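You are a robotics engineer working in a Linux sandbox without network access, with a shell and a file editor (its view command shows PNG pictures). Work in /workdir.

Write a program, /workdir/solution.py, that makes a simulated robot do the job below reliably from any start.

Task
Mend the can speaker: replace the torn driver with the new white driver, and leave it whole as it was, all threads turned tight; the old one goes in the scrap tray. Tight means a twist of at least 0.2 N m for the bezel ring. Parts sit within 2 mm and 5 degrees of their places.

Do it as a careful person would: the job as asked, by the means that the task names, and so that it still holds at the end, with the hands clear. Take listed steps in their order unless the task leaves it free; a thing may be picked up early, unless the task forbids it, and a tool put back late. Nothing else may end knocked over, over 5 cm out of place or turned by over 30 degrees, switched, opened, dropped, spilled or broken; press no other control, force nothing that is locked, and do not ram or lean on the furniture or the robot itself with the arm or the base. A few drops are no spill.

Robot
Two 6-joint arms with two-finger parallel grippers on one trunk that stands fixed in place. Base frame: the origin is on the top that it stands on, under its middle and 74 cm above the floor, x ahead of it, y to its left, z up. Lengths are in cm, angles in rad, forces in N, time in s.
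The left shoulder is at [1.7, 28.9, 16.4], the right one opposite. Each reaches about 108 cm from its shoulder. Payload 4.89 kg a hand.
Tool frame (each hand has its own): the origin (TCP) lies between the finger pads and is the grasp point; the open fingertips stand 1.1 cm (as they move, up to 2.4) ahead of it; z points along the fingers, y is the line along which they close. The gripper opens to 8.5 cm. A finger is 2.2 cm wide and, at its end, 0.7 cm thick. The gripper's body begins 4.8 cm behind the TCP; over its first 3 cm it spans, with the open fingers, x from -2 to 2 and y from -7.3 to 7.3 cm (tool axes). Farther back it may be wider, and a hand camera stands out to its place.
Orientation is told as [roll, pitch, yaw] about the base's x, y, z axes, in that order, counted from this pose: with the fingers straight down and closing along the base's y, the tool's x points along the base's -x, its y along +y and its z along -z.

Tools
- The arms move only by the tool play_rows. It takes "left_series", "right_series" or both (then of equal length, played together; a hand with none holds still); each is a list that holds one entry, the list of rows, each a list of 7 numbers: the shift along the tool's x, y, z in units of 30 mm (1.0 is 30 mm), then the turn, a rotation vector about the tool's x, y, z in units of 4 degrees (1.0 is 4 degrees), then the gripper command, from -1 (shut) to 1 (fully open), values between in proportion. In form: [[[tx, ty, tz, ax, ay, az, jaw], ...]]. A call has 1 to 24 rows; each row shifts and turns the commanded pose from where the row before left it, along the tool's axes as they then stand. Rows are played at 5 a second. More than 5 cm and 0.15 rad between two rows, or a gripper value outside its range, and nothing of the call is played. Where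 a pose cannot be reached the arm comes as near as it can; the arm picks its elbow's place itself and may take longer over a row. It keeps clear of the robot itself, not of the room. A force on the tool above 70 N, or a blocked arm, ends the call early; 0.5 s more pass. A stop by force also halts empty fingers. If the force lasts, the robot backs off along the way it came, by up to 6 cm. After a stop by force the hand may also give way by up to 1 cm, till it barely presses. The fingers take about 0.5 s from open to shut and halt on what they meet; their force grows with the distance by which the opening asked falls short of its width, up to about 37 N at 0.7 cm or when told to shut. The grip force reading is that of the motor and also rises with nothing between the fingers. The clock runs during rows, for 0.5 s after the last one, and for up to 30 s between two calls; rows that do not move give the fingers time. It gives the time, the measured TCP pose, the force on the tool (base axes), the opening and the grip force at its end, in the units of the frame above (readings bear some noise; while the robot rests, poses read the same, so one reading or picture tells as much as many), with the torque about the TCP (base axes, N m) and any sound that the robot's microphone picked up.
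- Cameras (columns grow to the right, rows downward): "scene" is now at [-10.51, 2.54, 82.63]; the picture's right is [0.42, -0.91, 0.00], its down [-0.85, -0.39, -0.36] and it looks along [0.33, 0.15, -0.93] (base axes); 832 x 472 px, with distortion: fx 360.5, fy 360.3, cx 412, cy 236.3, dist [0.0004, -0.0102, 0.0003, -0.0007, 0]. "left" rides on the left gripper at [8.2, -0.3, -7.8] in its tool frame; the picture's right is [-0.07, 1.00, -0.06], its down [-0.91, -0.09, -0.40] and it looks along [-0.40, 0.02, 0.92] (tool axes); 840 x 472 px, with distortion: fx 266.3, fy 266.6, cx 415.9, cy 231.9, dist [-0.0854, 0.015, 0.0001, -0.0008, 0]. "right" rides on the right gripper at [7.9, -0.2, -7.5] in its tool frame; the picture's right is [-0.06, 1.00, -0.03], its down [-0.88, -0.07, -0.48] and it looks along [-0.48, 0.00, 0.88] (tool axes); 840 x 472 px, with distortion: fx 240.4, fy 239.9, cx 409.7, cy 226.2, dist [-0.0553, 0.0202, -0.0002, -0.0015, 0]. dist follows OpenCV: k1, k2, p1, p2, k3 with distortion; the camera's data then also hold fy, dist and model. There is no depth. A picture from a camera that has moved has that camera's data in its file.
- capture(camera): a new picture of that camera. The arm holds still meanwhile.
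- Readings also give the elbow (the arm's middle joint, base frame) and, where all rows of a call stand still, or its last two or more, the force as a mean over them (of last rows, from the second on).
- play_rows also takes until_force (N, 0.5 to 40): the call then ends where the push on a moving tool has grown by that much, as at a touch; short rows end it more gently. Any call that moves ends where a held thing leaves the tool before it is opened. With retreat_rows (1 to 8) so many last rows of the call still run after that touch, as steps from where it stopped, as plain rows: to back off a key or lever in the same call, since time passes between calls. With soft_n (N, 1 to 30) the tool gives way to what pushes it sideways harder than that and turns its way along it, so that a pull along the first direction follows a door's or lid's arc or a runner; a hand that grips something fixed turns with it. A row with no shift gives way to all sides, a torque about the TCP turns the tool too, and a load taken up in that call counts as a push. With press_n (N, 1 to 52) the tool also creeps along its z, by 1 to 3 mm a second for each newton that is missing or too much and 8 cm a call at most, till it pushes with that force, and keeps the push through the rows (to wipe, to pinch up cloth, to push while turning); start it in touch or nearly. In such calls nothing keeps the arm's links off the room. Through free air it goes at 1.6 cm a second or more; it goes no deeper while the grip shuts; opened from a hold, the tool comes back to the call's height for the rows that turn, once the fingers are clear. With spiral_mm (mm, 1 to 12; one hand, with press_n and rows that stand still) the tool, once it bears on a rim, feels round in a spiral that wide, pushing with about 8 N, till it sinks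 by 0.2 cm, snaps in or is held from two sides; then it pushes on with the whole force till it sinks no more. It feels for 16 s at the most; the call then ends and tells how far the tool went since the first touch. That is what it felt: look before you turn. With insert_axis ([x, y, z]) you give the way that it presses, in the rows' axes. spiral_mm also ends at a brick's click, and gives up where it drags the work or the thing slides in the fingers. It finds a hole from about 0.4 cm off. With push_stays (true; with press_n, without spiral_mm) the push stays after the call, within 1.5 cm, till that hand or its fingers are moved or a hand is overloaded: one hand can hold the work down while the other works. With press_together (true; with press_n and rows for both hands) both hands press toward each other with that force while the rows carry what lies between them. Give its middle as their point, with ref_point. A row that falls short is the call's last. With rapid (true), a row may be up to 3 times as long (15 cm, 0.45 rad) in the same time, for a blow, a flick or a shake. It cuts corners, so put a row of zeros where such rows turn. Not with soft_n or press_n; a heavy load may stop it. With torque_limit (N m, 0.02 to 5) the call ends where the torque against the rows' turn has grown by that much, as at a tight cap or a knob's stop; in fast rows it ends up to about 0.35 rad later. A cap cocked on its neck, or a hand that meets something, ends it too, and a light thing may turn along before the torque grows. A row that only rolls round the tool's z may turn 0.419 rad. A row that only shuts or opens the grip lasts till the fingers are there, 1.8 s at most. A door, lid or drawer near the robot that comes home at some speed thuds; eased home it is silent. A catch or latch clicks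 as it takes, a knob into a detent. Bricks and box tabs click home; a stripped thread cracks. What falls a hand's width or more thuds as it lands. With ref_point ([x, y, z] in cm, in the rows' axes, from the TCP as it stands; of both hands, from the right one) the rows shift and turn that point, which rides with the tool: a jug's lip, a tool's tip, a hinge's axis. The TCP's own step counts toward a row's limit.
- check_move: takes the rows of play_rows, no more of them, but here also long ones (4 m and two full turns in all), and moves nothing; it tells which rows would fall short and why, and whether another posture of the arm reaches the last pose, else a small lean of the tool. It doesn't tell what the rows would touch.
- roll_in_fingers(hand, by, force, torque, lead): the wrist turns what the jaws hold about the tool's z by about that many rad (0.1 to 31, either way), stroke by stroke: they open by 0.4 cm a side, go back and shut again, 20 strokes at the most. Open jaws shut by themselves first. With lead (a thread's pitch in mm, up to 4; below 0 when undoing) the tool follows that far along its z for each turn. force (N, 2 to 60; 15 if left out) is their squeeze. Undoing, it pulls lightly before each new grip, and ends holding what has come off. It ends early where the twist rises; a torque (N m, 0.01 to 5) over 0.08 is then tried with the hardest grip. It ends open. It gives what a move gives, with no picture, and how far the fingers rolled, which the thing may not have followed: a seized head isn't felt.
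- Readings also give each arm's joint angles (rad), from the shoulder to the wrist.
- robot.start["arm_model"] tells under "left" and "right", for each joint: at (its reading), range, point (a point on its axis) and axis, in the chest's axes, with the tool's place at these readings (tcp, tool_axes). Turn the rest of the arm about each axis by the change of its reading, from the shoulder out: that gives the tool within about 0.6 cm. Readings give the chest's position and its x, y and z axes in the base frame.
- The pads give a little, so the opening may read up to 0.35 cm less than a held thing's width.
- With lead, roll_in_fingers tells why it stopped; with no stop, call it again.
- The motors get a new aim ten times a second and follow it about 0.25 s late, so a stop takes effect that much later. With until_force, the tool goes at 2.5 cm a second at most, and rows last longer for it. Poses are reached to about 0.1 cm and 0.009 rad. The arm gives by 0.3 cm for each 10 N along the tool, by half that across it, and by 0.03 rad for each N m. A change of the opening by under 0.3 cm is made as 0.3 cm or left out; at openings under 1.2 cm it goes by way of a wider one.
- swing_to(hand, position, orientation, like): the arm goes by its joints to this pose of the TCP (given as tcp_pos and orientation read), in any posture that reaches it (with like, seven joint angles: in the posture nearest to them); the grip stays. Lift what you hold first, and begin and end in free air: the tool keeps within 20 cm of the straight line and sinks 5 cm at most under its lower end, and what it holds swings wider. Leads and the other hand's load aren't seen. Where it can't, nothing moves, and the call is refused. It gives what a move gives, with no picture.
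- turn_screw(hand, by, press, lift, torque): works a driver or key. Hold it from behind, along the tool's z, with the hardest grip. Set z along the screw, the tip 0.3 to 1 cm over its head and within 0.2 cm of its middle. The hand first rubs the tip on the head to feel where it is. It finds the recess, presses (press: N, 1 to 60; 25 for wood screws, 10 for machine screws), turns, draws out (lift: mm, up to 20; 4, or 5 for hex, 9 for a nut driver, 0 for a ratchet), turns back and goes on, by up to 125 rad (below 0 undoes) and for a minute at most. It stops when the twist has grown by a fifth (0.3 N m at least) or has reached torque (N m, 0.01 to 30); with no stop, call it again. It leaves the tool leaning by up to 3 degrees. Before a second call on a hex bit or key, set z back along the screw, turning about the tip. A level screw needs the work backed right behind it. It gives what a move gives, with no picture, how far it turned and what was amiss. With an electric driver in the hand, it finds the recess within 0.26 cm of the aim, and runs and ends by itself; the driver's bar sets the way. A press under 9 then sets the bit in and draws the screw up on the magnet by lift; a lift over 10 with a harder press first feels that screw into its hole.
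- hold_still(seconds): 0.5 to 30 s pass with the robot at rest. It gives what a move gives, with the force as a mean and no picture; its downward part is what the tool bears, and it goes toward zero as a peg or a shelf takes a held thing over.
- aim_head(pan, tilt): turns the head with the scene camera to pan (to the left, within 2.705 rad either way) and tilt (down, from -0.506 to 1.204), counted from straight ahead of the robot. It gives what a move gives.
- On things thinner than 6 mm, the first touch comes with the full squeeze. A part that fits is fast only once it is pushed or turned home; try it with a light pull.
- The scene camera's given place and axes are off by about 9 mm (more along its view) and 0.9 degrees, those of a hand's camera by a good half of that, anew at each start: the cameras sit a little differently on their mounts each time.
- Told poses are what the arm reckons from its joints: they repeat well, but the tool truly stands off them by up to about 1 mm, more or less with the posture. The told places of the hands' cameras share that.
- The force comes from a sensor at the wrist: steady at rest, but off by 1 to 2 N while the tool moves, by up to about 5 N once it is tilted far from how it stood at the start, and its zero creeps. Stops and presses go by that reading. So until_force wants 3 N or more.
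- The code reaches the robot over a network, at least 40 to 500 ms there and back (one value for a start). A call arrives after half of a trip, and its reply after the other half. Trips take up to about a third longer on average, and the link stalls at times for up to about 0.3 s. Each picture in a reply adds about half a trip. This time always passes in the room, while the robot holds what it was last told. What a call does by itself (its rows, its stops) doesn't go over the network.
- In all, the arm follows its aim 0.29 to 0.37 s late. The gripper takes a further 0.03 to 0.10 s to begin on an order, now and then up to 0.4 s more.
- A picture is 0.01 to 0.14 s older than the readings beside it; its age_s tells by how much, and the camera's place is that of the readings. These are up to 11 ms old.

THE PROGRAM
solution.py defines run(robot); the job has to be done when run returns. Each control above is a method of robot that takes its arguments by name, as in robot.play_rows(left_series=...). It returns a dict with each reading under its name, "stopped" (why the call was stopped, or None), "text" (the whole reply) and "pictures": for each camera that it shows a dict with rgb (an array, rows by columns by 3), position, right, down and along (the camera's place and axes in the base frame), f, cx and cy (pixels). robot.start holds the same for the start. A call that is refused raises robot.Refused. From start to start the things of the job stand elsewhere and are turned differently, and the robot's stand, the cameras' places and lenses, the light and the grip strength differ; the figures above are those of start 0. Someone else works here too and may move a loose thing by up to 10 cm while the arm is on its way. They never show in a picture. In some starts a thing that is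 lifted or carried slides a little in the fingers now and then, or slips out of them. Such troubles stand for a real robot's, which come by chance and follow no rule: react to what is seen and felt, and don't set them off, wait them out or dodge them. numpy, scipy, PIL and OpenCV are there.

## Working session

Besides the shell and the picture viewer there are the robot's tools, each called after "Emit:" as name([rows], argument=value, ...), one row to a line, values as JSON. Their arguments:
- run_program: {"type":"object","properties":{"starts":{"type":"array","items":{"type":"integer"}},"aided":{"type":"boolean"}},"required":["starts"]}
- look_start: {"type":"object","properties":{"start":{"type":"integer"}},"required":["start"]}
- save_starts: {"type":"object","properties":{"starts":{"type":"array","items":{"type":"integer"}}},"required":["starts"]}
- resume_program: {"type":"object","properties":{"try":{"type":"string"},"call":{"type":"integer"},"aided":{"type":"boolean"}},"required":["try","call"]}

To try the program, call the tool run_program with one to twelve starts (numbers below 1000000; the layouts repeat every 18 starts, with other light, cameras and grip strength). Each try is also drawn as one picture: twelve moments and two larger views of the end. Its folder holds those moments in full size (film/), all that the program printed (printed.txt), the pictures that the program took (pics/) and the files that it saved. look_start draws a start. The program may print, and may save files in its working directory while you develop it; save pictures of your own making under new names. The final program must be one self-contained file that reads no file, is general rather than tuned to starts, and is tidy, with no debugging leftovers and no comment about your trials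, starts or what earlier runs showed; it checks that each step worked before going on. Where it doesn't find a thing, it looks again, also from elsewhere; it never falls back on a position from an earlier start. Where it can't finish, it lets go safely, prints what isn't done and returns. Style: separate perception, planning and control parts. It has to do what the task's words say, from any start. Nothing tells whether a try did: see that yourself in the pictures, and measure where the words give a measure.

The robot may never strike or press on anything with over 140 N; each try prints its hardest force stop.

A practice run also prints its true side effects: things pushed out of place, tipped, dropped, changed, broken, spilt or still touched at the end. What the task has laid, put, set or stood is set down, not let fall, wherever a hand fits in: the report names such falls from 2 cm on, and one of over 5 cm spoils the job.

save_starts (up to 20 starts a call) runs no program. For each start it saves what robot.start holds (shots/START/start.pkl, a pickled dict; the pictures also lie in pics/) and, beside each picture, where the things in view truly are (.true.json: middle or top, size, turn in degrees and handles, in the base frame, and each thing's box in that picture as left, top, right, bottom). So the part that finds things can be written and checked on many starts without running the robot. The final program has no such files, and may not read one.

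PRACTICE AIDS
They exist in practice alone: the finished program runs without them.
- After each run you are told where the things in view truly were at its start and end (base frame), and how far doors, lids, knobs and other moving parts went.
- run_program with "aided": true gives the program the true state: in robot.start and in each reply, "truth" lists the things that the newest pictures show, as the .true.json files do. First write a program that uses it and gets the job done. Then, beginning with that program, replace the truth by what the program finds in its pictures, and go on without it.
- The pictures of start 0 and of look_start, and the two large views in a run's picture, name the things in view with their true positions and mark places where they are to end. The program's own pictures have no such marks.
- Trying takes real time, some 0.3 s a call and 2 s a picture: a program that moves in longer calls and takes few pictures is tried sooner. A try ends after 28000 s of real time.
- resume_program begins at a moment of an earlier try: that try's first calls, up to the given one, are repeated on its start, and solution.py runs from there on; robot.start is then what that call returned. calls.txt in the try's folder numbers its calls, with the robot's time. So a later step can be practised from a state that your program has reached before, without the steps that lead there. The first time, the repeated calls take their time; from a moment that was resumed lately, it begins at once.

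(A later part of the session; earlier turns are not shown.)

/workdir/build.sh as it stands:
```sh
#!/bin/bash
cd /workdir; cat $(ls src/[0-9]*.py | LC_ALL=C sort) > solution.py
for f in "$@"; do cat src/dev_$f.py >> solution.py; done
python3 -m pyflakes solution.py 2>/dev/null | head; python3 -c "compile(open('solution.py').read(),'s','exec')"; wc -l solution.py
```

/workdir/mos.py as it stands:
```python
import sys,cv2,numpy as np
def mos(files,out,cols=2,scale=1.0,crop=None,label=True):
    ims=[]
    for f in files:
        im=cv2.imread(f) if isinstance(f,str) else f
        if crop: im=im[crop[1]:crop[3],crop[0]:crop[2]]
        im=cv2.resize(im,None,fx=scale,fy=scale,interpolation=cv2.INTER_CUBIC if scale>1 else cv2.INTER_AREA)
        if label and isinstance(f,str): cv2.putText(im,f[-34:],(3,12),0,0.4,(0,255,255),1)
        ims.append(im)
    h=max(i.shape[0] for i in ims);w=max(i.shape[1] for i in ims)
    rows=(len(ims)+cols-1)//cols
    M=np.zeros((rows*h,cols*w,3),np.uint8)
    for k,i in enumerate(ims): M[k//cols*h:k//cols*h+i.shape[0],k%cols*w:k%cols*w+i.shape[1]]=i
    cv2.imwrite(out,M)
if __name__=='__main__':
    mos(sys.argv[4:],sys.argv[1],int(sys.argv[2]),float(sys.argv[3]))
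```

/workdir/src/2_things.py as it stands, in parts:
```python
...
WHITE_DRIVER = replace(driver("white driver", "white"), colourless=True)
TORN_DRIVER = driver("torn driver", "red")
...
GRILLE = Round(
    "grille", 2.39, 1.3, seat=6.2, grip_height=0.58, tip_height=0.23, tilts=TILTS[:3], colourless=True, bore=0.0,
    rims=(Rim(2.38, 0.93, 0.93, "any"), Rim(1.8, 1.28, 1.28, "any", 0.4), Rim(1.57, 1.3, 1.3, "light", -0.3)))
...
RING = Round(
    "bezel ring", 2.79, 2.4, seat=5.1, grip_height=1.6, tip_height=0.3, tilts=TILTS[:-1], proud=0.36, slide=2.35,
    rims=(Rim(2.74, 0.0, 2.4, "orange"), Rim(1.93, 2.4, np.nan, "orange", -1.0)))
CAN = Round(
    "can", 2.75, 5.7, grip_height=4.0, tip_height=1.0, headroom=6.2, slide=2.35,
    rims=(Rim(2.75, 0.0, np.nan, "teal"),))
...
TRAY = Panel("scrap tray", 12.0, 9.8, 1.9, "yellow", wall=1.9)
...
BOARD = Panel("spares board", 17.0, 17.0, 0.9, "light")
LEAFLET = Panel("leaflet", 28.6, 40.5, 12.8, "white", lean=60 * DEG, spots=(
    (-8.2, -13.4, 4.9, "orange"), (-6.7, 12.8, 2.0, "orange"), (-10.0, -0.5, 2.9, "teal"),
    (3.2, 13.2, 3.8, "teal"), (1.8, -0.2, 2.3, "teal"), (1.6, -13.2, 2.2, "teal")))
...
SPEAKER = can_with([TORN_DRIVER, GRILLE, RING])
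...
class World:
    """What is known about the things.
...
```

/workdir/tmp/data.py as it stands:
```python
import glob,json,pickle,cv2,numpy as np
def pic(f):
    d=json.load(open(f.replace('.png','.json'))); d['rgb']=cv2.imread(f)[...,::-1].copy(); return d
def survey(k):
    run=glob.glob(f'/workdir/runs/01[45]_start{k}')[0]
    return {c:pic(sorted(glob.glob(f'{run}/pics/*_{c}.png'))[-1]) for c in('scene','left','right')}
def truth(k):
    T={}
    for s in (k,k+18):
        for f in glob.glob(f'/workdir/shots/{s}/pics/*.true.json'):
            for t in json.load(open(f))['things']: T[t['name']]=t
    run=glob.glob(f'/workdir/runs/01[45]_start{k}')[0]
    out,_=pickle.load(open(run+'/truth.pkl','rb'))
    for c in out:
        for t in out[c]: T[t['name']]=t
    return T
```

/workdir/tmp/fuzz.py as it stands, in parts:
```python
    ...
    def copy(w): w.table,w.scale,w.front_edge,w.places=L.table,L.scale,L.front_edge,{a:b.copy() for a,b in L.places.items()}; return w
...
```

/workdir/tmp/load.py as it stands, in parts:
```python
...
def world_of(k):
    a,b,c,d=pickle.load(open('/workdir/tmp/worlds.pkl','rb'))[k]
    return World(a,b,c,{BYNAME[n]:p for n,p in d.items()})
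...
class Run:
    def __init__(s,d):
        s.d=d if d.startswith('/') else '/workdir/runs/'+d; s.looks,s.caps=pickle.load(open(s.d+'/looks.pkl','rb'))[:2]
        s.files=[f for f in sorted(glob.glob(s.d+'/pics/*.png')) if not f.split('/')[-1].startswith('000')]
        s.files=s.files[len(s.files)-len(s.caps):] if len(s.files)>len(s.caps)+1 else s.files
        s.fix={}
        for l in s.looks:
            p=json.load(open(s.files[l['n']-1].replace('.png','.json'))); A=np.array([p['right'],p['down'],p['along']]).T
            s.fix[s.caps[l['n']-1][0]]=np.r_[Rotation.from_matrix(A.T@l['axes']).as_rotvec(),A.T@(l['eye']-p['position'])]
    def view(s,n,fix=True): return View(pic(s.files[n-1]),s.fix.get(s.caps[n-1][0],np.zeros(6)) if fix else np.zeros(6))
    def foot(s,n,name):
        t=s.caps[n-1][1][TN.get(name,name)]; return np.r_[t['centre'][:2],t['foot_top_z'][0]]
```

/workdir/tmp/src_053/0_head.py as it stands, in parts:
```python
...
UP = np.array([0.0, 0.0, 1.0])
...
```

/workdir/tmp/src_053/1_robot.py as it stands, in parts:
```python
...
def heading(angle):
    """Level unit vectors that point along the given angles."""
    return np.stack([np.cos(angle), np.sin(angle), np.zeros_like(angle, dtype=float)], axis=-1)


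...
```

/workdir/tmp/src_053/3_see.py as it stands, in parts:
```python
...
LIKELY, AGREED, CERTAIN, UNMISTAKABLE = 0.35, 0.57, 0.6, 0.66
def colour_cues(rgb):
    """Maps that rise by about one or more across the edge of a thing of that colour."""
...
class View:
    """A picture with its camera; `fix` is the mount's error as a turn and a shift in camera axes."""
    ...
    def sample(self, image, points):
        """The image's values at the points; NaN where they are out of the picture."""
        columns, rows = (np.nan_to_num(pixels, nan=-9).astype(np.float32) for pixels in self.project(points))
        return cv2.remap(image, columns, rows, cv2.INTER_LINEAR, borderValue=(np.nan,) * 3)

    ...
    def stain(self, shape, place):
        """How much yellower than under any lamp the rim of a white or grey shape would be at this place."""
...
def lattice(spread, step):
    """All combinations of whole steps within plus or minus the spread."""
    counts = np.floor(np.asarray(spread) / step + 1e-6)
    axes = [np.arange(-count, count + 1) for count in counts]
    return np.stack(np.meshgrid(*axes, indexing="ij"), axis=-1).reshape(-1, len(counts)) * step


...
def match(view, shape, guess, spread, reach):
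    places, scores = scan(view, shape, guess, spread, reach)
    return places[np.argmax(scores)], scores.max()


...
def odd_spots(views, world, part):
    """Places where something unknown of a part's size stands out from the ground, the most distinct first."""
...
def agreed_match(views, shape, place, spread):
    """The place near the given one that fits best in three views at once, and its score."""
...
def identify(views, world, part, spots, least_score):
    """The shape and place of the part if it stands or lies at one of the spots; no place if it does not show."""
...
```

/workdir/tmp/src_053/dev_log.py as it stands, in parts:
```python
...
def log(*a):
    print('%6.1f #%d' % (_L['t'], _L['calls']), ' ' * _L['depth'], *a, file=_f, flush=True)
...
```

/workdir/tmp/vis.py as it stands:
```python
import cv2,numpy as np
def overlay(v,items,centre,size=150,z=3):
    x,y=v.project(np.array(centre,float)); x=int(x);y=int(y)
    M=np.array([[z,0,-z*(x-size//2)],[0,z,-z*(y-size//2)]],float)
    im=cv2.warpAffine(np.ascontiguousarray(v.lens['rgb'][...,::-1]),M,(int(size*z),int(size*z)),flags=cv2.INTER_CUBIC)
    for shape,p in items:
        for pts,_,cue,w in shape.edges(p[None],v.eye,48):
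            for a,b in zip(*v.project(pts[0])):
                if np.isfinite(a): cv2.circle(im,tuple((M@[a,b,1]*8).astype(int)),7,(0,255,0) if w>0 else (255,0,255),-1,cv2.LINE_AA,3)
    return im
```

```bash
cd /workdir && grep "white driver" runs/069_start242/log.txt | sed -n 3,10p | cut -c1-170; echo; grep -B40 -A3 -m1 "lower(.*-> -0.52" runs/035_start116/log.txt | grep -v " go(\| rest(" | cut -c1-170 | tail -32
cat > tmp/t21.py <<'E'
exec(open('tmp/load.py').read())
r=Run('069_start242'); vs=[r.view(n) for n in range(52,60)]
P=lambda *a: np.array(a,float)
w=World(-0.43,0.995,(50,0),{TRAY:P(12.18,-17.55,-.43,-1.39,1),BOARD:P(18.4,21.15,-.43,-1,.94),CAN:P(20.91,4.02,-.43,0,.995),RING:P(23.1,-3.9,-.43,0,.995),TORN_DRIVER:P(11.9,-15.3,0,0,.995),WHITE_DRIVER:np.r_[r.foot(52,'white driver'),0,.995],LEAFLET:P(40.1,5.6,-.43,-.14,1)},[])
w.last_seen[GRILLE]=P(21,18,.47,0,.995)
sp=odd_spots(vs,w,GRILLE); print(np.array(sp)[:8,:3])
print(identify(vs,w,GRILLE,sp,UNMISTAKABLE)[1], agreed_match(vs,GRILLE,P(18,22.3,.47,0,.995),[2.9,2.9,0,0,0]))
E
python3 tmp/t21.py
```

```text
 261.6 #139    found white driver pic 30 [  6.7  -10.5   -0.43   0.     1.  ] err [-7.7  -8.   -0.03]
 345.9 #195  fit(white driver)
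 345.9 #195   take(Carry(left t0 30>30 [20.87  4.06  3.45]) white driver)
 345.9 #195    reach_for(left white driver 0.52 0.00)
 350.0 #198     sight(white driver)
 350.0 #198      look white driver pic 39 moved [-0.23 -0.05  0.  ] err [-0.13  0.05 -0.03] score 0.98
 358.3 #204     shut_on(left white driver) -> None w 4.32 [14.29 -2.39  3.75  0.52  0.01] [-0.1 -0.4 -0.1]
 363.6 #207       truth white driver [23.1, 5.3, 10.3] yaw 32.0 tilt 0

 449.7 #259     found grille pic 48 None err 
 449.7 #259    note_places([.] [grille]) -> [grille] 
 453.4 #262     found grille pic 49 None err 
 453.4 #262    note_places([.] [grille]) -> [grille] 
 456.7 #265     found grille pic 50 None err 
 456.7 #265    note_places([.] [grille]) -> [grille] 
 460.2 #268     found grille pic 51 None err 
 460.2 #268    note_places([.] [grille]) -> [grille] 
 463.9 #271     found grille pic 52 None err 
 463.9 #271    note_places([.] [grille]) -> [grille] 
 466.1 #272    note_on_can([. .] grille)
 466.1 #272     -> True 
 466.1 #272    note_places([. .] []) -> [] 
 466.1 #272  fit(grille)
 466.1 #272   planned(grille [[20.92  3.89  5.85 -0.    0.99]] [[13.    4.   -0.29  0.    0.99] [13.    2.   -0.29  0.    0.99] [13.    6.   -0.29  0.    0.99]]) -> Carry
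 466.1 #272   take(Carry(left t0 0>0 [20.92  3.89  5.85]) grille)
 466.1 #272    reach_for(left grille 0.00 0.00)
 470.2 #275     sight(grille)
 470.2 #275      look grille pic 53 moved [ 0.02  0.28 -0.16] err [0.04 0.07 0.3 ] score 0.74
 476.0 #278     shut_on(left grille) -> None w 4.72 [21.25  2.71  8.11  0.    0.  ] [-0.4 -0.5  4.3]
 477.5 #279   seat(Carry(left t0 0>0 [20.92  3.89  5.85]))
 478.7 #281       truth domed grille [23.4, 3.9, 12.3] yaw -101.0 tilt 8
 478.7 #281    check_grip()
 478.7 #281     look grille pic 54 moved [ 1.04  0.22 -0.77] err [ 1.1   0.2  -0.56] score 0.59
 478.7 #281    sight(can)
 478.7 #281     look can pic 54 moved [-0.05 -0.07  0.  ] err [-0.04 -0.08  0.11] score 0.89
 484.2 #283      STOP stopped in row 12 (left hand): the force on the tool changed by as much as was asked; the commanded pose now l
 485.1 #284     touch(left 2.68) -> 8.52 F[-1.   0.2  5.9] M[-0.02 -0.06  0.  ]
 485.1 #284    lower([19.83  3.64  9.04  0.    0.  ]) -> -0.52 
 485.1 #284    let_go()
[[ 18.    22.5    0.47]
 [ 22.5    7.5   -0.43]
 [ 32.     7.    -0.43]
 [ 30.    -5.    -0.43]
 [ 29.   -11.    -0.43]
 [ 20.5   30.     0.47]
 [  7.     4.    -0.43]
 [ 40.    28.5   -0.43]]
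[18.12 22.26  0.47  0.    0.99] (array([18.12, 22.18,  0.47,  0.  ,  0.99]), np.float64(0.8774963780945423))
```

```bash
cd /workdir && ./build.sh && md5sum solution.py && awk 'length>120' solution.py | wc -l && grep -n -i "open(\|pickle\|truth\|debug\|practice" solution.py; sed -n '/def seat(self, carry)/,/does not go into/p' solution.py
```

```text
1942 solution.py
7c120b403c2b8c0eac866446af2eaf45  solution.py
0
1671:    def swing_open(self, yaw, lift):
1677:        self.swing_open(yaw, lift)
1731:        self.swing_open((self.vise.low + self.vise.high) / 2, 0.0)
    def seat(self, carry):
        """Puts the held part on the can, trying a little off to the sides if it does not drop in."""
        side, part, world = self.held.side, self.held.part, self.world
        limit = 0.18 if part is GRILLE else 0.7
        for ahead, aside in SEAT_SEARCH:
            self.go(side, approach(part, self.held.pose_for(world.seat(part), carry.yaw_to))[0])
            view = self.view(side)
            self.check_grip(view)
            self.sight(view, CAN)
            target = shifted(world.seat(part), [ahead, aside] @ heading(carry.yaw_to + np.array([0, np.pi / 2])))
            _, near, pose = approach(part, self.held.pose_for(target, carry.yaw_to))
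            self.rig.move(side, [near, shifted(pose, part.height * UP)], 1.0)
            height = self.lower(pose)
            if -SUNK < height < limit:
                world.stack.append(part)
                self.let_go()
                return
            self.rig.move(side, [near], 1.0)
            if world.stack and height <= -SUNK:
                world.doubt(world.stack[-1])
                raise Missed(world.stack[-1], "is no longer on the can")
        raise Failure(f"the {part.name} does not go into its seat")
```

Emit:
run_program(starts=[3018,3019,3020,3021,3022,3023,3024,3025,3026,3027,3028,3034])

```text
start 3018: the program ran to its end; ended at 747 s after 395 calls; force stops 0; side effects: none; picture: runs/070_start3018/film.png
truly, at the start (base frame, cm): can speaker middle [13.9, 3.3, 2.1], turned -15.0 degrees; white driver middle [13.9, 15.5, 1.5], turned 144.0 degrees; domed grille middle [13.9, 3.3, 6.1], turned -15.0 degrees; bezel ring middle [13.9, 3.3, 5.5], turned -15.0 degrees; scrap top [9.4, -17.8, -0.3], turned -97.0 degrees; leaflet middle [33.5, -1.3, 11.6], turned -89.0 degrees
truly, at the end (base frame, cm): can speaker middle [13.9, 3.3, 2.1], turned -16.0 degrees; domed grille middle [13.9, 3.3, 6.1], turned -19.0 degrees; bezel ring middle [13.9, 3.3, 5.5], turned 92.0 degrees; torn driver middle [9.6, -18.0, 0.9], turned -25.0 degrees; scrap top [9.4, -17.8, -0.3], turned -97.0 degrees; leaflet middle [33.5, -1.3, 11.6], turned -89.0 degrees; scrap tray middle [9.4, -17.8, 0.2], turned -97.0 degrees; spares board middle [5.7, 20.5, -0.3], turned -87.0 degrees
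The bezel ring is tight at 0.61 N m.
The speaker is mended.

start 3019: the program ran to its end; ended at 794 s after 427 calls; force stops 0; side effects: none; picture: runs/070_start3019/film.png
truly, at the start (base frame, cm): can speaker middle [2.9, 11.5, 3.0], turned 112.0 degrees; white driver middle [1.3, -20.4, 2.1], turned 155.0 degrees; domed grille middle [2.9, 11.5, 7.4], turned 112.0 degrees; bezel ring middle [2.9, 11.5, 6.8], turned -125.0 degrees; scrap top [13.5, 28.1, 0.2], turned 93.0 degrees
truly, at the end (base frame, cm): can speaker middle [2.9, 11.5, 3.0], turned 109.0 degrees; domed grille middle [2.9, 11.5, 7.4], turned 109.0 degrees; bezel ring middle [2.9, 11.5, 6.8], turned 173.0 degrees; torn driver middle [13.4, 27.2, 1.6], turned 113.0 degrees; scrap top [13.5, 28.1, 0.2], turned 93.0 degrees; full-range driver middle [26.5, -37.8, 1.3], turned 67.0 degrees; spares board middle [10.0, -17.0, 0.3], turned 83.0 degrees; scrap tray middle [13.5, 28.1, 0.8], turned 93.0 degrees
Trouble: the bezel ring is not where it was
The bezel ring is tight at 0.59 N m.
The speaker is mended.

start 3020: the program ran to its end; ended at 687 s after 400 calls; force stops 0; side effects: none; picture: runs/070_start3020/film.png
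truly, at the start (base frame, cm): white driver middle [4.7, -25.7, 2.1], turned -9.0 degrees; domed grille middle [10.4, 1.4, 7.4], turned 98.0 degrees; bezel ring middle [10.4, 1.4, 6.8], turned 98.0 degrees; scrap top [6.6, 15.4, 0.2], turned 101.0 degrees; full-range driver middle [30.1, -49.2, 1.3], turned 57.0 degrees
truly, at the end (base frame, cm): can speaker middle [10.4, 1.5, 3.0], turned 98.0 degrees; domed grille middle [10.4, 1.4, 7.4], turned 100.0 degrees; bezel ring middle [10.4, 1.5, 6.8], turned -172.0 degrees; torn driver middle [7.0, 12.8, 1.6], turned 98.0 degrees; scrap top [6.6, 15.4, 0.2], turned 101.0 degrees; spares board middle [12.0, -25.6, 0.3], turned 98.0 degrees; scrap tray middle [6.6, 15.4, 0.8], turned 101.0 degrees
The bezel ring is tight at 1.03 N m.
The speaker is mended.

start 3021: the program ran to its end; ended at 277 s after 193 calls; force stops 0; side effects: none; picture: runs/070_start3021/film.png
truly, at the start (base frame, cm): can speaker middle [8.6, -12.6, 2.1], turned -146.0 degrees; white driver middle [15.1, -0.5, 0.5], turned 114.0 degrees; domed grille middle [8.6, -12.6, 6.0], turned -146.0 degrees; bezel ring middle [8.6, -12.6, 5.5], turned 23.0 degrees; scrap top [14.3, -27.6, -0.4], turned -51.0 degrees; leaflet middle [36.4, -3.8, 11.8], turned -96.0 degrees
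truly, at the end (base frame, cm): can speaker middle [8.6, -12.6, 2.1], turned -146.0 degrees; white driver middle [15.1, -0.5, 0.5], turned 114.0 degrees; domed grille middle [8.6, -12.6, 6.0], turned -146.0 degrees; bezel ring middle [8.6, -12.6, 5.5], turned 23.0 degrees; scrap top [14.3, -27.6, -0.4], turned -51.0 degrees; leaflet middle [36.4, -3.8, 11.8], turned -96.0 degrees; scrap tray middle [14.3, -27.6, 0.2], turned -51.0 degrees; spares board middle [9.8, 21.8, -0.3], turned -69.0 degrees
Trouble: the scrap tray is nowhere to be seen
Trouble: the scrap tray is nowhere to be seen
Trouble: the scrap tray is nowhere to be seen
Trouble: the scrap tray is nowhere to be seen
Trouble: the scrap tray is nowhere to be seen
Not done: the torn driver is not in the tray; the white driver is not in the can; the speaker is not closed tight

start 3022: the program ran to its end; ended at 702 s after 384 calls; force stops 0; side effects: none; picture: runs/070_start3022/film.png
truly, at the start (base frame, cm): can speaker middle [13.9, -3.5, 2.9], turned 48.0 degrees; white driver middle [2.3, -15.1, 1.1], turned 127.0 degrees; domed grille middle [13.9, -3.5, 7.3], turned 48.0 degrees; bezel ring middle [13.9, -3.5, 6.6], turned 48.0 degrees; scrap top [15.3, 17.8, 0.1], turned 90.0 degrees
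truly, at the end (base frame, cm): can speaker middle [14.0, -3.6, 2.9], turned 47.0 degrees; domed grille middle [14.0, -3.6, 7.3], turned 47.0 degrees; bezel ring middle [14.0, -3.6, 6.6], turned 88.0 degrees; torn driver middle [15.1, 15.4, 1.5], turned 47.0 degrees; scrap top [15.3, 17.8, 0.1], turned 90.0 degrees; scrap tray middle [15.3, 17.8, 0.7], turned 90.0 degrees; spares board middle [12.4, -22.6, 0.2], turned 83.0 degrees
The bezel ring is tight at 0.56 N m.
The speaker is mended.

start 3023: the program ran to its end; ended at 727 s after 359 calls; force stops 0; side effects: none; picture: runs/070_start3023/film.png
truly, at the start (base frame, cm): can speaker middle [24.0, 5.0, 2.3], turned -117.0 degrees; white driver middle [27.3, 11.0, 0.7], turned 72.0 degrees; domed grille middle [24.0, 5.0, 6.6], turned -117.0 degrees; bezel ring middle [24.0, 5.0, 6.0], turned -44.0 degrees; scrap top [15.8, -9.4, -0.3], turned -89.0 degrees; leaflet middle [44.9, 3.9, 11.9], turned -106.0 degrees
truly, at the end (base frame, cm): can speaker middle [24.2, 5.1, 2.3], turned -116.0 degrees; domed grille middle [24.1, 5.1, 6.6], turned -116.0 degrees; bezel ring middle [24.2, 5.1, 6.0], turned -66.0 degrees; torn driver middle [16.2, -9.6, 1.1], turned -116.0 degrees; scrap top [15.8, -9.4, -0.3], turned -89.0 degrees; leaflet middle [44.9, 3.9, 11.9], turned -106.0 degrees; scrap tray middle [15.8, -9.4, 0.3], turned -89.0 degrees; spares board middle [21.3, 30.0, -0.3], turned -81.0 degrees
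The bezel ring is tight at 0.81 N m.
The speaker is mended.

start 3024: the program ran to its end; ended at 814 s after 468 calls; force stops 0; side effects: none; picture: runs/070_start3024/film.png
truly, at the start (base frame, cm): can speaker middle [12.6, -0.5, 2.9], turned 111.0 degrees; white driver middle [3.9, -26.5, 2.2], turned 177.0 degrees; domed grille middle [12.7, -0.5, 6.9], turned 111.0 degrees; bezel ring middle [12.6, -0.5, 6.3], turned 111.0 degrees; scrap top [4.7, 19.8, 0.4], turned 97.0 degrees; full-range driver middle [27.1, -42.6, 1.3], turned 61.0 degrees
truly, at the end (base frame, cm): can speaker middle [12.7, -0.6, 2.9], turned 105.0 degrees; domed grille middle [12.6, -0.6, 6.9], turned 102.0 degrees; bezel ring middle [12.7, -0.6, 6.3], turned 155.0 degrees; torn driver middle [4.7, 20.3, 1.7], turned -98.0 degrees; scrap top [4.4, 20.1, 0.4], turned 97.0 degrees; spares board middle [11.7, -22.9, 0.4], turned 78.0 degrees; full-range driver middle [27.1, -42.6, 1.3], turned 61.0 degrees; scrap tray middle [4.4, 20.1, 0.9], turned 97.0 degrees
Trouble: the right hand was held up (stopped in row 7 (right hand): the held thing left the tool; the commanded pose is now the measured one)
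The bezel ring is tight at 0.43 N m.
The speaker is mended.

start 3025: the program ran to its end; ended at 755 s after 411 calls; force stops 0; side effects: none; picture: runs/070_start3025/film.png
truly, at the start (base frame, cm): can speaker middle [12.3, -4.3, 2.4], turned 67.0 degrees; white driver middle [-0.3, -12.3, 1.7], turned -153.0 degrees; domed grille middle [12.3, -4.3, 6.3], turned 67.0 degrees; bezel ring middle [12.3, -4.3, 5.7], turned 67.0 degrees; scrap top [12.4, 20.3, 0.0], turned 118.0 degrees
truly, at the end (base frame, cm): can speaker middle [12.3, -4.2, 2.4], turned 56.0 degrees; domed grille middle [12.3, -4.1, 6.3], turned 56.0 degrees; bezel ring middle [12.3, -4.2, 5.7], turned 162.0 degrees; torn driver middle [12.4, 20.4, 1.2], turned 77.0 degrees; scrap top [12.4, 20.3, 0.0], turned 118.0 degrees; scrap tray middle [12.4, 20.3, 0.5], turned 118.0 degrees; full-range driver middle [22.0, -38.9, 0.8], turned 95.0 degrees
Trouble: the bezel ring is not where it was
The bezel ring is tight at 0.47 N m.
The speaker is mended.

start 3026: the program ran to its end; ended at 864 s after 420 calls; force stops 0; side effects: none; picture: runs/070_start3026/film.png
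truly, at the start (base frame, cm): can speaker middle [17.2, 3.0, 2.4], turned -117.0 degrees; white driver middle [18.1, 15.2, 0.9], turned -115.0 degrees; domed grille middle [17.2, 3.0, 6.3], turned -117.0 degrees; bezel ring middle [17.2, 3.0, 5.7], turned -117.0 degrees; scrap top [12.9, -10.4, 0.0], turned -67.0 degrees; leaflet middle [44.2, 11.0, 11.9], turned -88.0 degrees; spares board middle [23.3, 36.8, 0.1], turned -126.0 degrees
truly, at the end (base frame, cm): can speaker middle [17.1, 3.0, 2.4], turned -116.0 degrees; domed grille middle [17.1, 2.9, 6.3], turned -117.0 degrees; bezel ring middle [17.1, 3.0, 5.7], turned -106.0 degrees; torn driver middle [13.0, -10.3, 1.3], turned -116.0 degrees; scrap top [12.9, -10.4, 0.0], turned -67.0 degrees; leaflet middle [44.2, 11.0, 11.9], turned -88.0 degrees; scrap tray middle [12.9, -10.4, 0.6], turned -67.0 degrees; spares board middle [23.3, 36.8, 0.1], turned -126.0 degrees
The bezel ring is tight at 0.71 N m.
The speaker is mended.

start 3027: the program ran to its end; ended at 773 s after 384 calls; force stops 0; side effects: none; picture: runs/070_start3027/film.png
truly, at the start (base frame, cm): can speaker middle [20.5, 15.4, 2.9], turned -71.0 degrees; white driver middle [24.1, 4.0, 1.2], turned -98.0 degrees; domed grille middle [20.5, 15.4, 7.1], turned -71.0 degrees; bezel ring middle [20.5, 15.4, 6.5], turned 83.0 degrees; scrap top [15.7, -9.9, 0.2], turned -78.0 degrees; leaflet middle [46.2, 6.1, 12.7], turned -95.0 degrees; scrap tray middle [15.7, -9.9, 0.8], turned -78.0 degrees; spares board middle [22.4, 29.9, 0.4], turned -81.0 degrees
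truly, at the end (base frame, cm): can speaker middle [20.4, 15.4, 2.9], turned -72.0 degrees; domed grille middle [20.5, 15.3, 7.1], turned -72.0 degrees; bezel ring middle [20.4, 15.4, 6.5], turned -171.0 degrees; torn driver middle [15.6, -8.7, 1.6], turned -71.0 degrees; scrap top [15.8, -9.9, 0.2], turned -78.0 degrees; leaflet middle [46.2, 6.1, 12.7], turned -95.0 degrees; scrap tray middle [15.8, -9.9, 0.8], turned -78.0 degrees; spares board middle [22.4, 29.9, 0.4], turned -81.0 degrees
The bezel ring is tight at 0.63 N m.
The speaker is mended.

start 3028: the program ran to its end; ended at 731 s after 420 calls; force stops 0; side effects: none; picture: runs/070_start3028/film.png
truly, at the start (base frame, cm): can speaker middle [10.4, 9.7, 2.4], turned 50.0 degrees; white driver middle [13.6, -22.5, 1.7], turned -104.0 degrees; domed grille middle [10.4, 9.7, 6.4], turned 50.0 degrees; bezel ring middle [10.4, 9.7, 5.8], turned 98.0 degrees; scrap top [3.9, 21.9, -0.1], turned 42.0 degrees
truly, at the end (base frame, cm): can speaker middle [10.4, 9.7, 2.4], turned 50.0 degrees; domed grille middle [10.4, 9.7, 6.4], turned 42.0 degrees; bezel ring middle [10.4, 9.7, 5.8], turned 124.0 degrees; torn driver middle [3.8, 22.1, 1.2], turned 51.0 degrees; scrap top [3.9, 21.9, -0.1], turned 42.0 degrees; spares board middle [10.2, -19.0, -0.1], turned 83.0 degrees; full-range driver middle [22.1, -40.0, 0.8], turned 115.0 degrees; scrap tray middle [3.9, 21.9, 0.4], turned 42.0 degrees
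Trouble: the white driver is not between the left hand's fingers
The bezel ring is tight at 0.89 N m.
The speaker is mended.

start 3034: the program ran to its end; ended at 663 s after 341 calls; force stops 0; side effects: none; picture: runs/070_start3034/film.png
truly, at the start (base frame, cm): can speaker middle [19.1, 3.4, 2.4], turned 121.0 degrees; white driver middle [17.8, -11.3, 0.8], turned 12.0 degrees; domed grille middle [19.1, 3.4, 6.4], turned 121.0 degrees; bezel ring middle [19.1, 3.4, 5.8], turned 121.0 degrees; scrap top [9.0, 17.3, -0.1], turned 116.0 degrees
truly, at the end (base frame, cm): can speaker middle [18.9, 3.5, 2.4], turned 120.0 degrees; domed grille middle [18.9, 3.6, 6.4], turned 119.0 degrees; bezel ring middle [18.9, 3.5, 5.8], turned -144.0 degrees; torn driver middle [9.2, 17.5, 1.2], turned 122.0 degrees; scrap top [9.0, 17.3, -0.1], turned 116.0 degrees; spares board middle [11.3, -23.1, 0.0], turned 69.0 degrees; scrap tray middle [9.0, 17.3, 0.5], turned 116.0 degrees
The bezel ring is tight at 0.74 N m.
The speaker is mended.
```

```bash
cd /workdir && cp solution.py tmp/solution_070.py && cp -r src tmp/src_070 && ls runs/070_start3021/pics/*.png | xargs -n1 basename | head -24 | tr '\n' ' '; python3 -c "
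import cv2,numpy as np,glob
fs=sorted(glob.glob('runs/070_start3021/pics/*.png'))[3:9]
ims=[]
for f in fs:
    im=cv2.imread(f)[:472,:832].copy(); cv2.putText(im,f[-14:],(3,15),0,.6,(0,255,255),2); ims.append(im)
cv2.imwrite('tmp/o.png',np.vstack([np.hstack(ims[i:i+2]) for i in range(0,6,2)]))
"
```

```text
000_left.png 000_right.png 000_scene.png 007_scene.png 008_left.png 009_right.png 010_left.png 011_right.png 013_left.png 017_right.png 021_left.png 024_right.png 028_left.png 031_right.png 040_scene.png 041_left.png 042_right.png 043_left.png 044_right.png 046_left.png 050_right.png 054_left.png 057_right.png 061_left.png xargs: basename: terminated by signal 13
```

View /workdir/tmp/o.png

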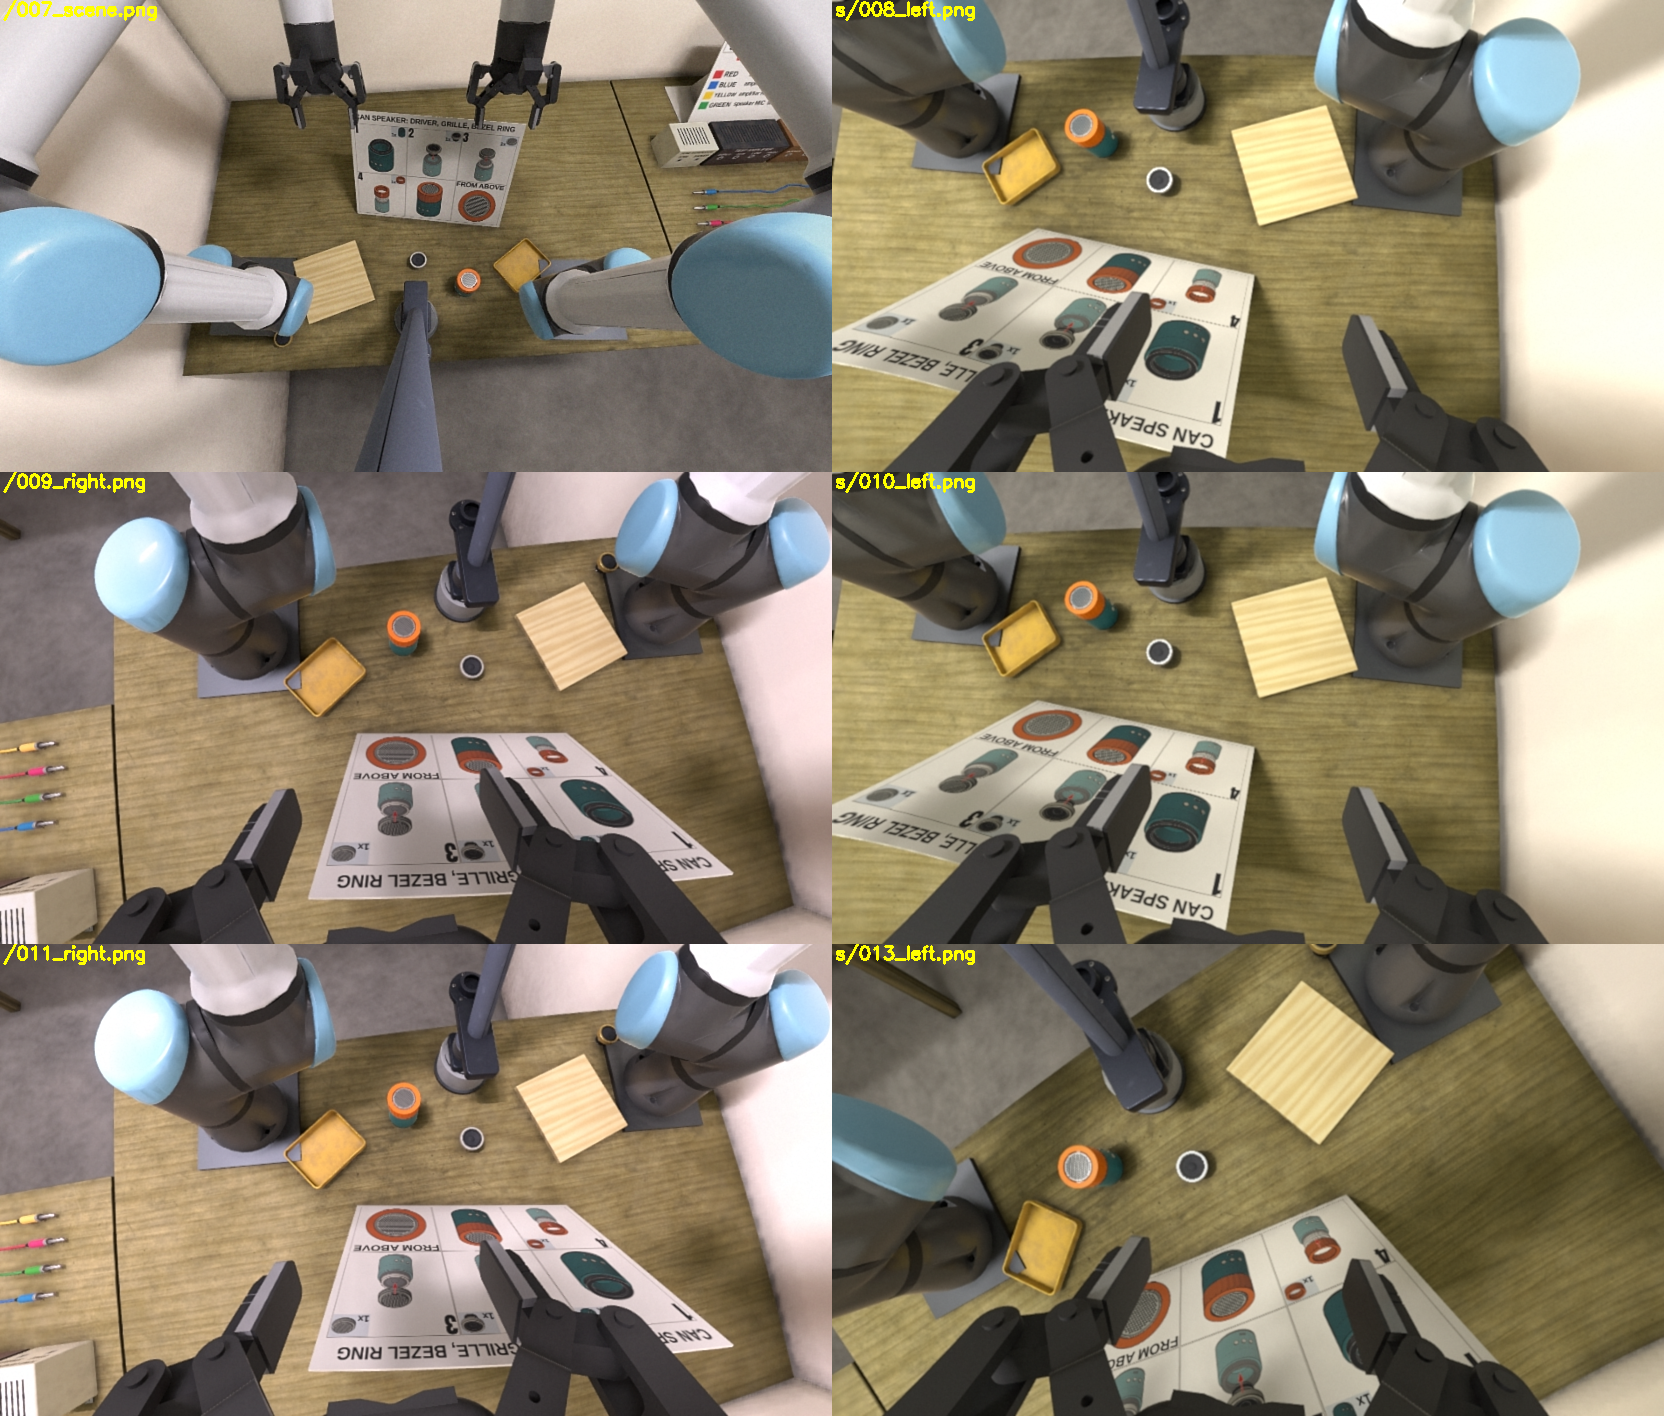

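```bash
cd /workdir && cat tmp/data.py | head -40; cat > tmp/t22.py <<'E'
exec(open('tmp/load.py').read())
import re,os
out={}
for d in sorted(glob.glob('runs/*_start*')):
    st=int(d.split('start')[1]); fs=sorted(glob.glob(d+'/pics/*.png'))[3:]
    k=[i for i,f in enumerate(fs[:8]) if 'scene' in f]
    if not k or len(fs)<k[0]+3: continue
    f3=fs[k[0]:k[0]+3]
    if 'left' not in f3[1] or 'right' not in f3[2]: continue
    p=json.load(open(f3[1].replace('.png','.json')))
    out[st]=(f3,np.round(p['position']))
print(len(out)); from collections import Counter; print(Counter(tuple(v[1]//3*3) for v in out.values()))
pickle.dump({k:v[0] for k,v in out.items()},open('tmp/firsts.pkl','wb'))
w=world_of(15); print({a.name:b for a,b in w.places.items()})
E
python3 tmp/t22.py
```

```text
import glob,json,pickle,cv2,numpy as np
def pic(f):
    d=json.load(open(f.replace('.png','.json'))); d['rgb']=cv2.imread(f)[...,::-1].copy(); return d
def survey(k):
    run=glob.glob(f'/workdir/runs/01[45]_start{k}')[0]
    return {c:pic(sorted(glob.glob(f'{run}/pics/*_{c}.png'))[-1]) for c in('scene','left','right')}
def truth(k):
    T={}
    for s in (k,k+18):
        for f in glob.glob(f'/workdir/shots/{s}/pics/*.true.json'):
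            for t in json.load(open(f))['things']: T[t['name']]=t
    run=glob.glob(f'/workdir/runs/01[45]_start{k}')[0]
    out,_=pickle.load(open(run+'/truth.pkl','rb'))
    for c in out:
        for t in out[c]: T[t['name']]=t
    return T
177
Counter({(np.float64(27.0), np.float64(15.0), np.float64(45.0)): 133, (np.float64(24.0), np.float64(15.0), np.float64(45.0)): 44})
{'leaflet': array([34.2 , -3.6 , -0.64, -0.11,  0.99]), 'scrap tray': array([ 14.03, -27.6 ,  -0.64,  -0.87,   1.  ]), 'spares board': array([ 9.75, 21.82, -0.64, -1.2 ,  1.03]), 'can': array([  8.5 , -12.4 ,  -0.64,   0.  ,   0.99]), 'white driver': array([15.1 , -0.4 , -0.64,  0.  ,  0.99]), 'brass driver': array([-4.5 , 32.4 , -0.64,  0.  ,  0.99])}
```

```bash
cd /workdir && cat > tmp/t23.py <<'E'
exec(open('tmp/load.py').read())
import colorsys
F=pickle.load(open('tmp/firsts.pkl','rb'))
rows={}
for st,fs in sorted(F.items()):
    w=world_of(st%18); R=[]
    for f in fs[1:]:
        v=View(pic(f)); r,g,b=cv2.split(v.rgb)
        v.cues['amber']=np.log(np.maximum(np.minimum(r,g)-b,0)+10)/0.4
        g0=w.places[TRAY].copy(); g0[2]=0
        pa,sa=match(v,replace(TRAY,cue='amber'),g0,[2.4,2.4,0,.18,.07],.45)
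        py,sy=match(v,TRAY,g0,[2.4,2.4,0,.18,.07],.45)
        tray=np.nanmedian(v.sample(v.rgb,(pa[:3]+lattice([2,2,0],.5))[None])[0],0)
        pts=np.array([19,0,0])+lattice([6,20,0],1.); table=np.nanmedian(v.sample(v.rgb,pts[None])[0],0)
        g0=w.places[BOARD].copy(); g0[2]=0; pb,sb=match(v,BOARD,g0,[2.4,2.4,0,.12,.07],.45)
        g0=w.places[CAN].copy(); g0[2]=.3; pc,sc=match(v,SPEAKER,g0,[2.4,2.4,0,0,.1],.2)
        g0=w.places[WHITE_DRIVER].copy(); g0[2]=.3; pw,sw=match(v,WHITE_DRIVER,g0,[2.4,2.4,0,0,.1],.2); sw-=2*v.stain(WHITE_DRIVER,pw)
        ring=np.nanmedian(v.sample(v.rgb,(pc[:3]+pc[4]*(7.5*UP+2.35*heading(np.linspace(0,6,20))))[None])[0],0)
        a=np.arctan2(*(v.eye-pc[:3])[1::-1]); can=np.nanmedian(v.sample(v.rgb,(pc[:3]+pc[4]*(2.5*UP+2.75*heading(a+np.linspace(-.6,.6,20))))[None])[0],0)
        R.append(dict(sy=sy,sa=sa,sb=sb,sc=sc,sw=sw,tray=tray,table=table,ring=ring,can=can))
    rows[st]=R
pickle.dump(rows,open('tmp/t23.pkl','wb'))
for k in 'sy sa sb sc sw'.split():
    L=sorted((max(r[k] for r in R),st) for st,R in rows.items()); print(k,' '.join('%.2f(%d)'%x for x in L[:9]),'median %.2f'%L[len(L)//2][0])
hue=lambda c: (colorsys.rgb_to_hsv(*c)[0]*360+60)%360-60
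for k in 'tray table ring can'.split():
    H=np.array([np.mean([hue(r[k]) for r in R]) for R in rows.values()]); S=np.array([np.mean([colorsys.rgb_to_hsv(*r[k])[1:] for r in R],0) for R in rows.values()])
    print(k,'hue',np.percentile(H,[0,1,5,25,50,75,95,99,100]),'sat',np.percentile(S[:,0],[0,5,50,95,100]),'val',np.percentile(S[:,1],[0,5,50,95,100]),' 3021:',[round(hue(r[k])) for r in rows[3021]])
E
time python3 tmp/t23.py
```

```text
sy 0.52(3021) 0.71(214) 0.72(234) 0.74(204) 0.75(3014) 0.76(121) 0.77(139) 0.78(239) 0.79(218) median 0.95
sa 0.90(3021) 0.91(206) 0.92(177) 0.93(204) 0.93(183) 0.94(227) 0.94(196) 0.94(243) 0.94(174) median 0.99
sb 0.78(185) 0.79(13) 0.79(162) 0.80(3007) 0.82(120) 0.83(7) 0.83(103) 0.83(194) 0.84(192) median 0.92
sc 0.78(173) 0.80(226) 0.81(3016) 0.81(113) 0.82(190) 0.83(161) 0.83(156) 0.83(106) 0.84(119) median 0.89
sw 0.86(166) 0.86(204) 0.87(230) 0.88(184) 0.89(234) 0.89(220) 0.89(207) 0.90(134) 0.90(3016) median 0.95
tray hue [35.42 37.6  39.05 42.89 45.54 48.34 52.71 54.01 54.97] sat [0.55 0.59 0.71 0.81 0.86] val [107.44 151.47 190.37 237.96 252.51]  3021: [42, 35]
table hue [10.98 15.27 21.19 28.12 34.49 39.94 48.32 54.04 57.29] sat [0.17 0.21 0.31 0.43 0.48] val [ 77.17  90.28 119.15 153.82 166.66]  3021: [45, 36]
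ring hue [ 9.6  12.91 15.2  20.3  23.8  26.55 30.44 33.49 35.96] sat [0.49 0.57 0.68 0.8  0.87] val [141.4  172.38 217.67 247.67 252.56]  3021: [31, 22]
can hue [ 90.12 100.78 118.9  163.03 170.41 178.11 187.93 194.36 194.96] sat [0.27 0.35 0.45 0.56 0.65] val [ 44.77  54.87  81.67 108.98 136.82]  3021: [173, 174]
real	0m38.791s
user	0m37.427s
sys	0m0.364s
```

```bash
cd /workdir && cat > tmp/t24.py <<'E'
exec(open('tmp/load.py').read())
import re
rows=pickle.load(open('tmp/t23.pkl','rb'))
cue=lambda n,c: float(colour_cues(np.float32(np.tile(c,(9,9,1))))[n][4,4])
for thing,n in (('ring','orange'),('can','teal'),('tray','yellow')):
    L=sorted((min(cue(n,r[thing])-cue(n,r['table']) for r in R),max(cue(n,r[thing])-cue(n,r['table']) for r in R),st) for st,R in rows.items())
    print(thing,' '.join('%.2f/%.2f(%d)'%x for x in L[:8]),'median %.2f'%L[len(L)//2][0],'sd %.2f'%np.std([l[0] for l in L]))
S={}
for f in sorted(glob.glob('runs/04[2-7]*/log.txt')+glob.glob('runs/05[02]*/log.txt')):
    if '/045' in f: continue
    for l in open(f):
        m=re.search(r'look (.*) pic (\d+) moved \[.*score (\S+)',l)
        if m: S.setdefault(m.group(1),[]).append((float(m.group(3)),f.split('/')[1][:3]+':'+f.split('/')[1][9:],int(m.group(2))))
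for k,v in S.items(): print(k,len(v),sorted(v)[:7],np.median([x[0] for x in v]))
E
python3 tmp/t24.py
```

```text
ring 0.49/2.57(3013) 0.76/2.28(146) 0.84/2.43(187) 0.86/1.53(156) 0.86/2.08(3008) 1.01/1.54(226) 1.08/2.20(161) 1.10/1.54(171) median 1.84 sd 0.41
can 0.19/3.65(237) 0.25/3.30(219) 0.25/3.37(3027) 0.28/3.11(147) 0.34/3.28(129) 0.34/3.13(111) 0.36/3.04(165) 0.46/3.19(201) median 1.54 sd 0.48
tray 0.29/0.53(3021) 0.50/1.00(204) 0.62/1.02(218) 0.72/1.21(183) 0.77/1.42(3023) 0.78/1.18(153) 0.78/0.93(125) 0.78/0.84(214) median 1.62 sd 0.50
can 1703 [(0.52, '050:215', 49), (0.53, '044:179', 49), (0.54, '043:167', 50), (0.54, '046:187', 96), (0.54, '052:232', 50), (0.54, '052:241', 50), (0.55, '044:175', 56)] 0.92
white driver 160 [(0.69, '050:211', 48), (0.73, '042:146', 65), (0.82, '042:154', 47), (0.83, '052:230', 56), (0.85, '042:146', 56), (0.85, '042:147', 57), (0.85, '042:149', 47)] 0.98
grille 139 [(0.55, '043:162', 46), (0.55, '047:204', 45), (0.56, '042:154', 71), (0.56, '050:210', 45), (0.56, '050:212', 52), (0.57, '042:147', 90), (0.57, '050:218', 45)] 0.75
bezel ring 131 [(0.69, '047:203', 50), (0.7, '043:161', 49), (0.7, '047:197', 50), (0.72, '047:197', 49), (0.75, '043:169', 53), (0.78, '046:187', 96), (0.79, '044:173', 51)] 0.94
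torn driver 2 [(0.99, '044:176', 39), (1.0, '050:212', 39)] 0.995
```

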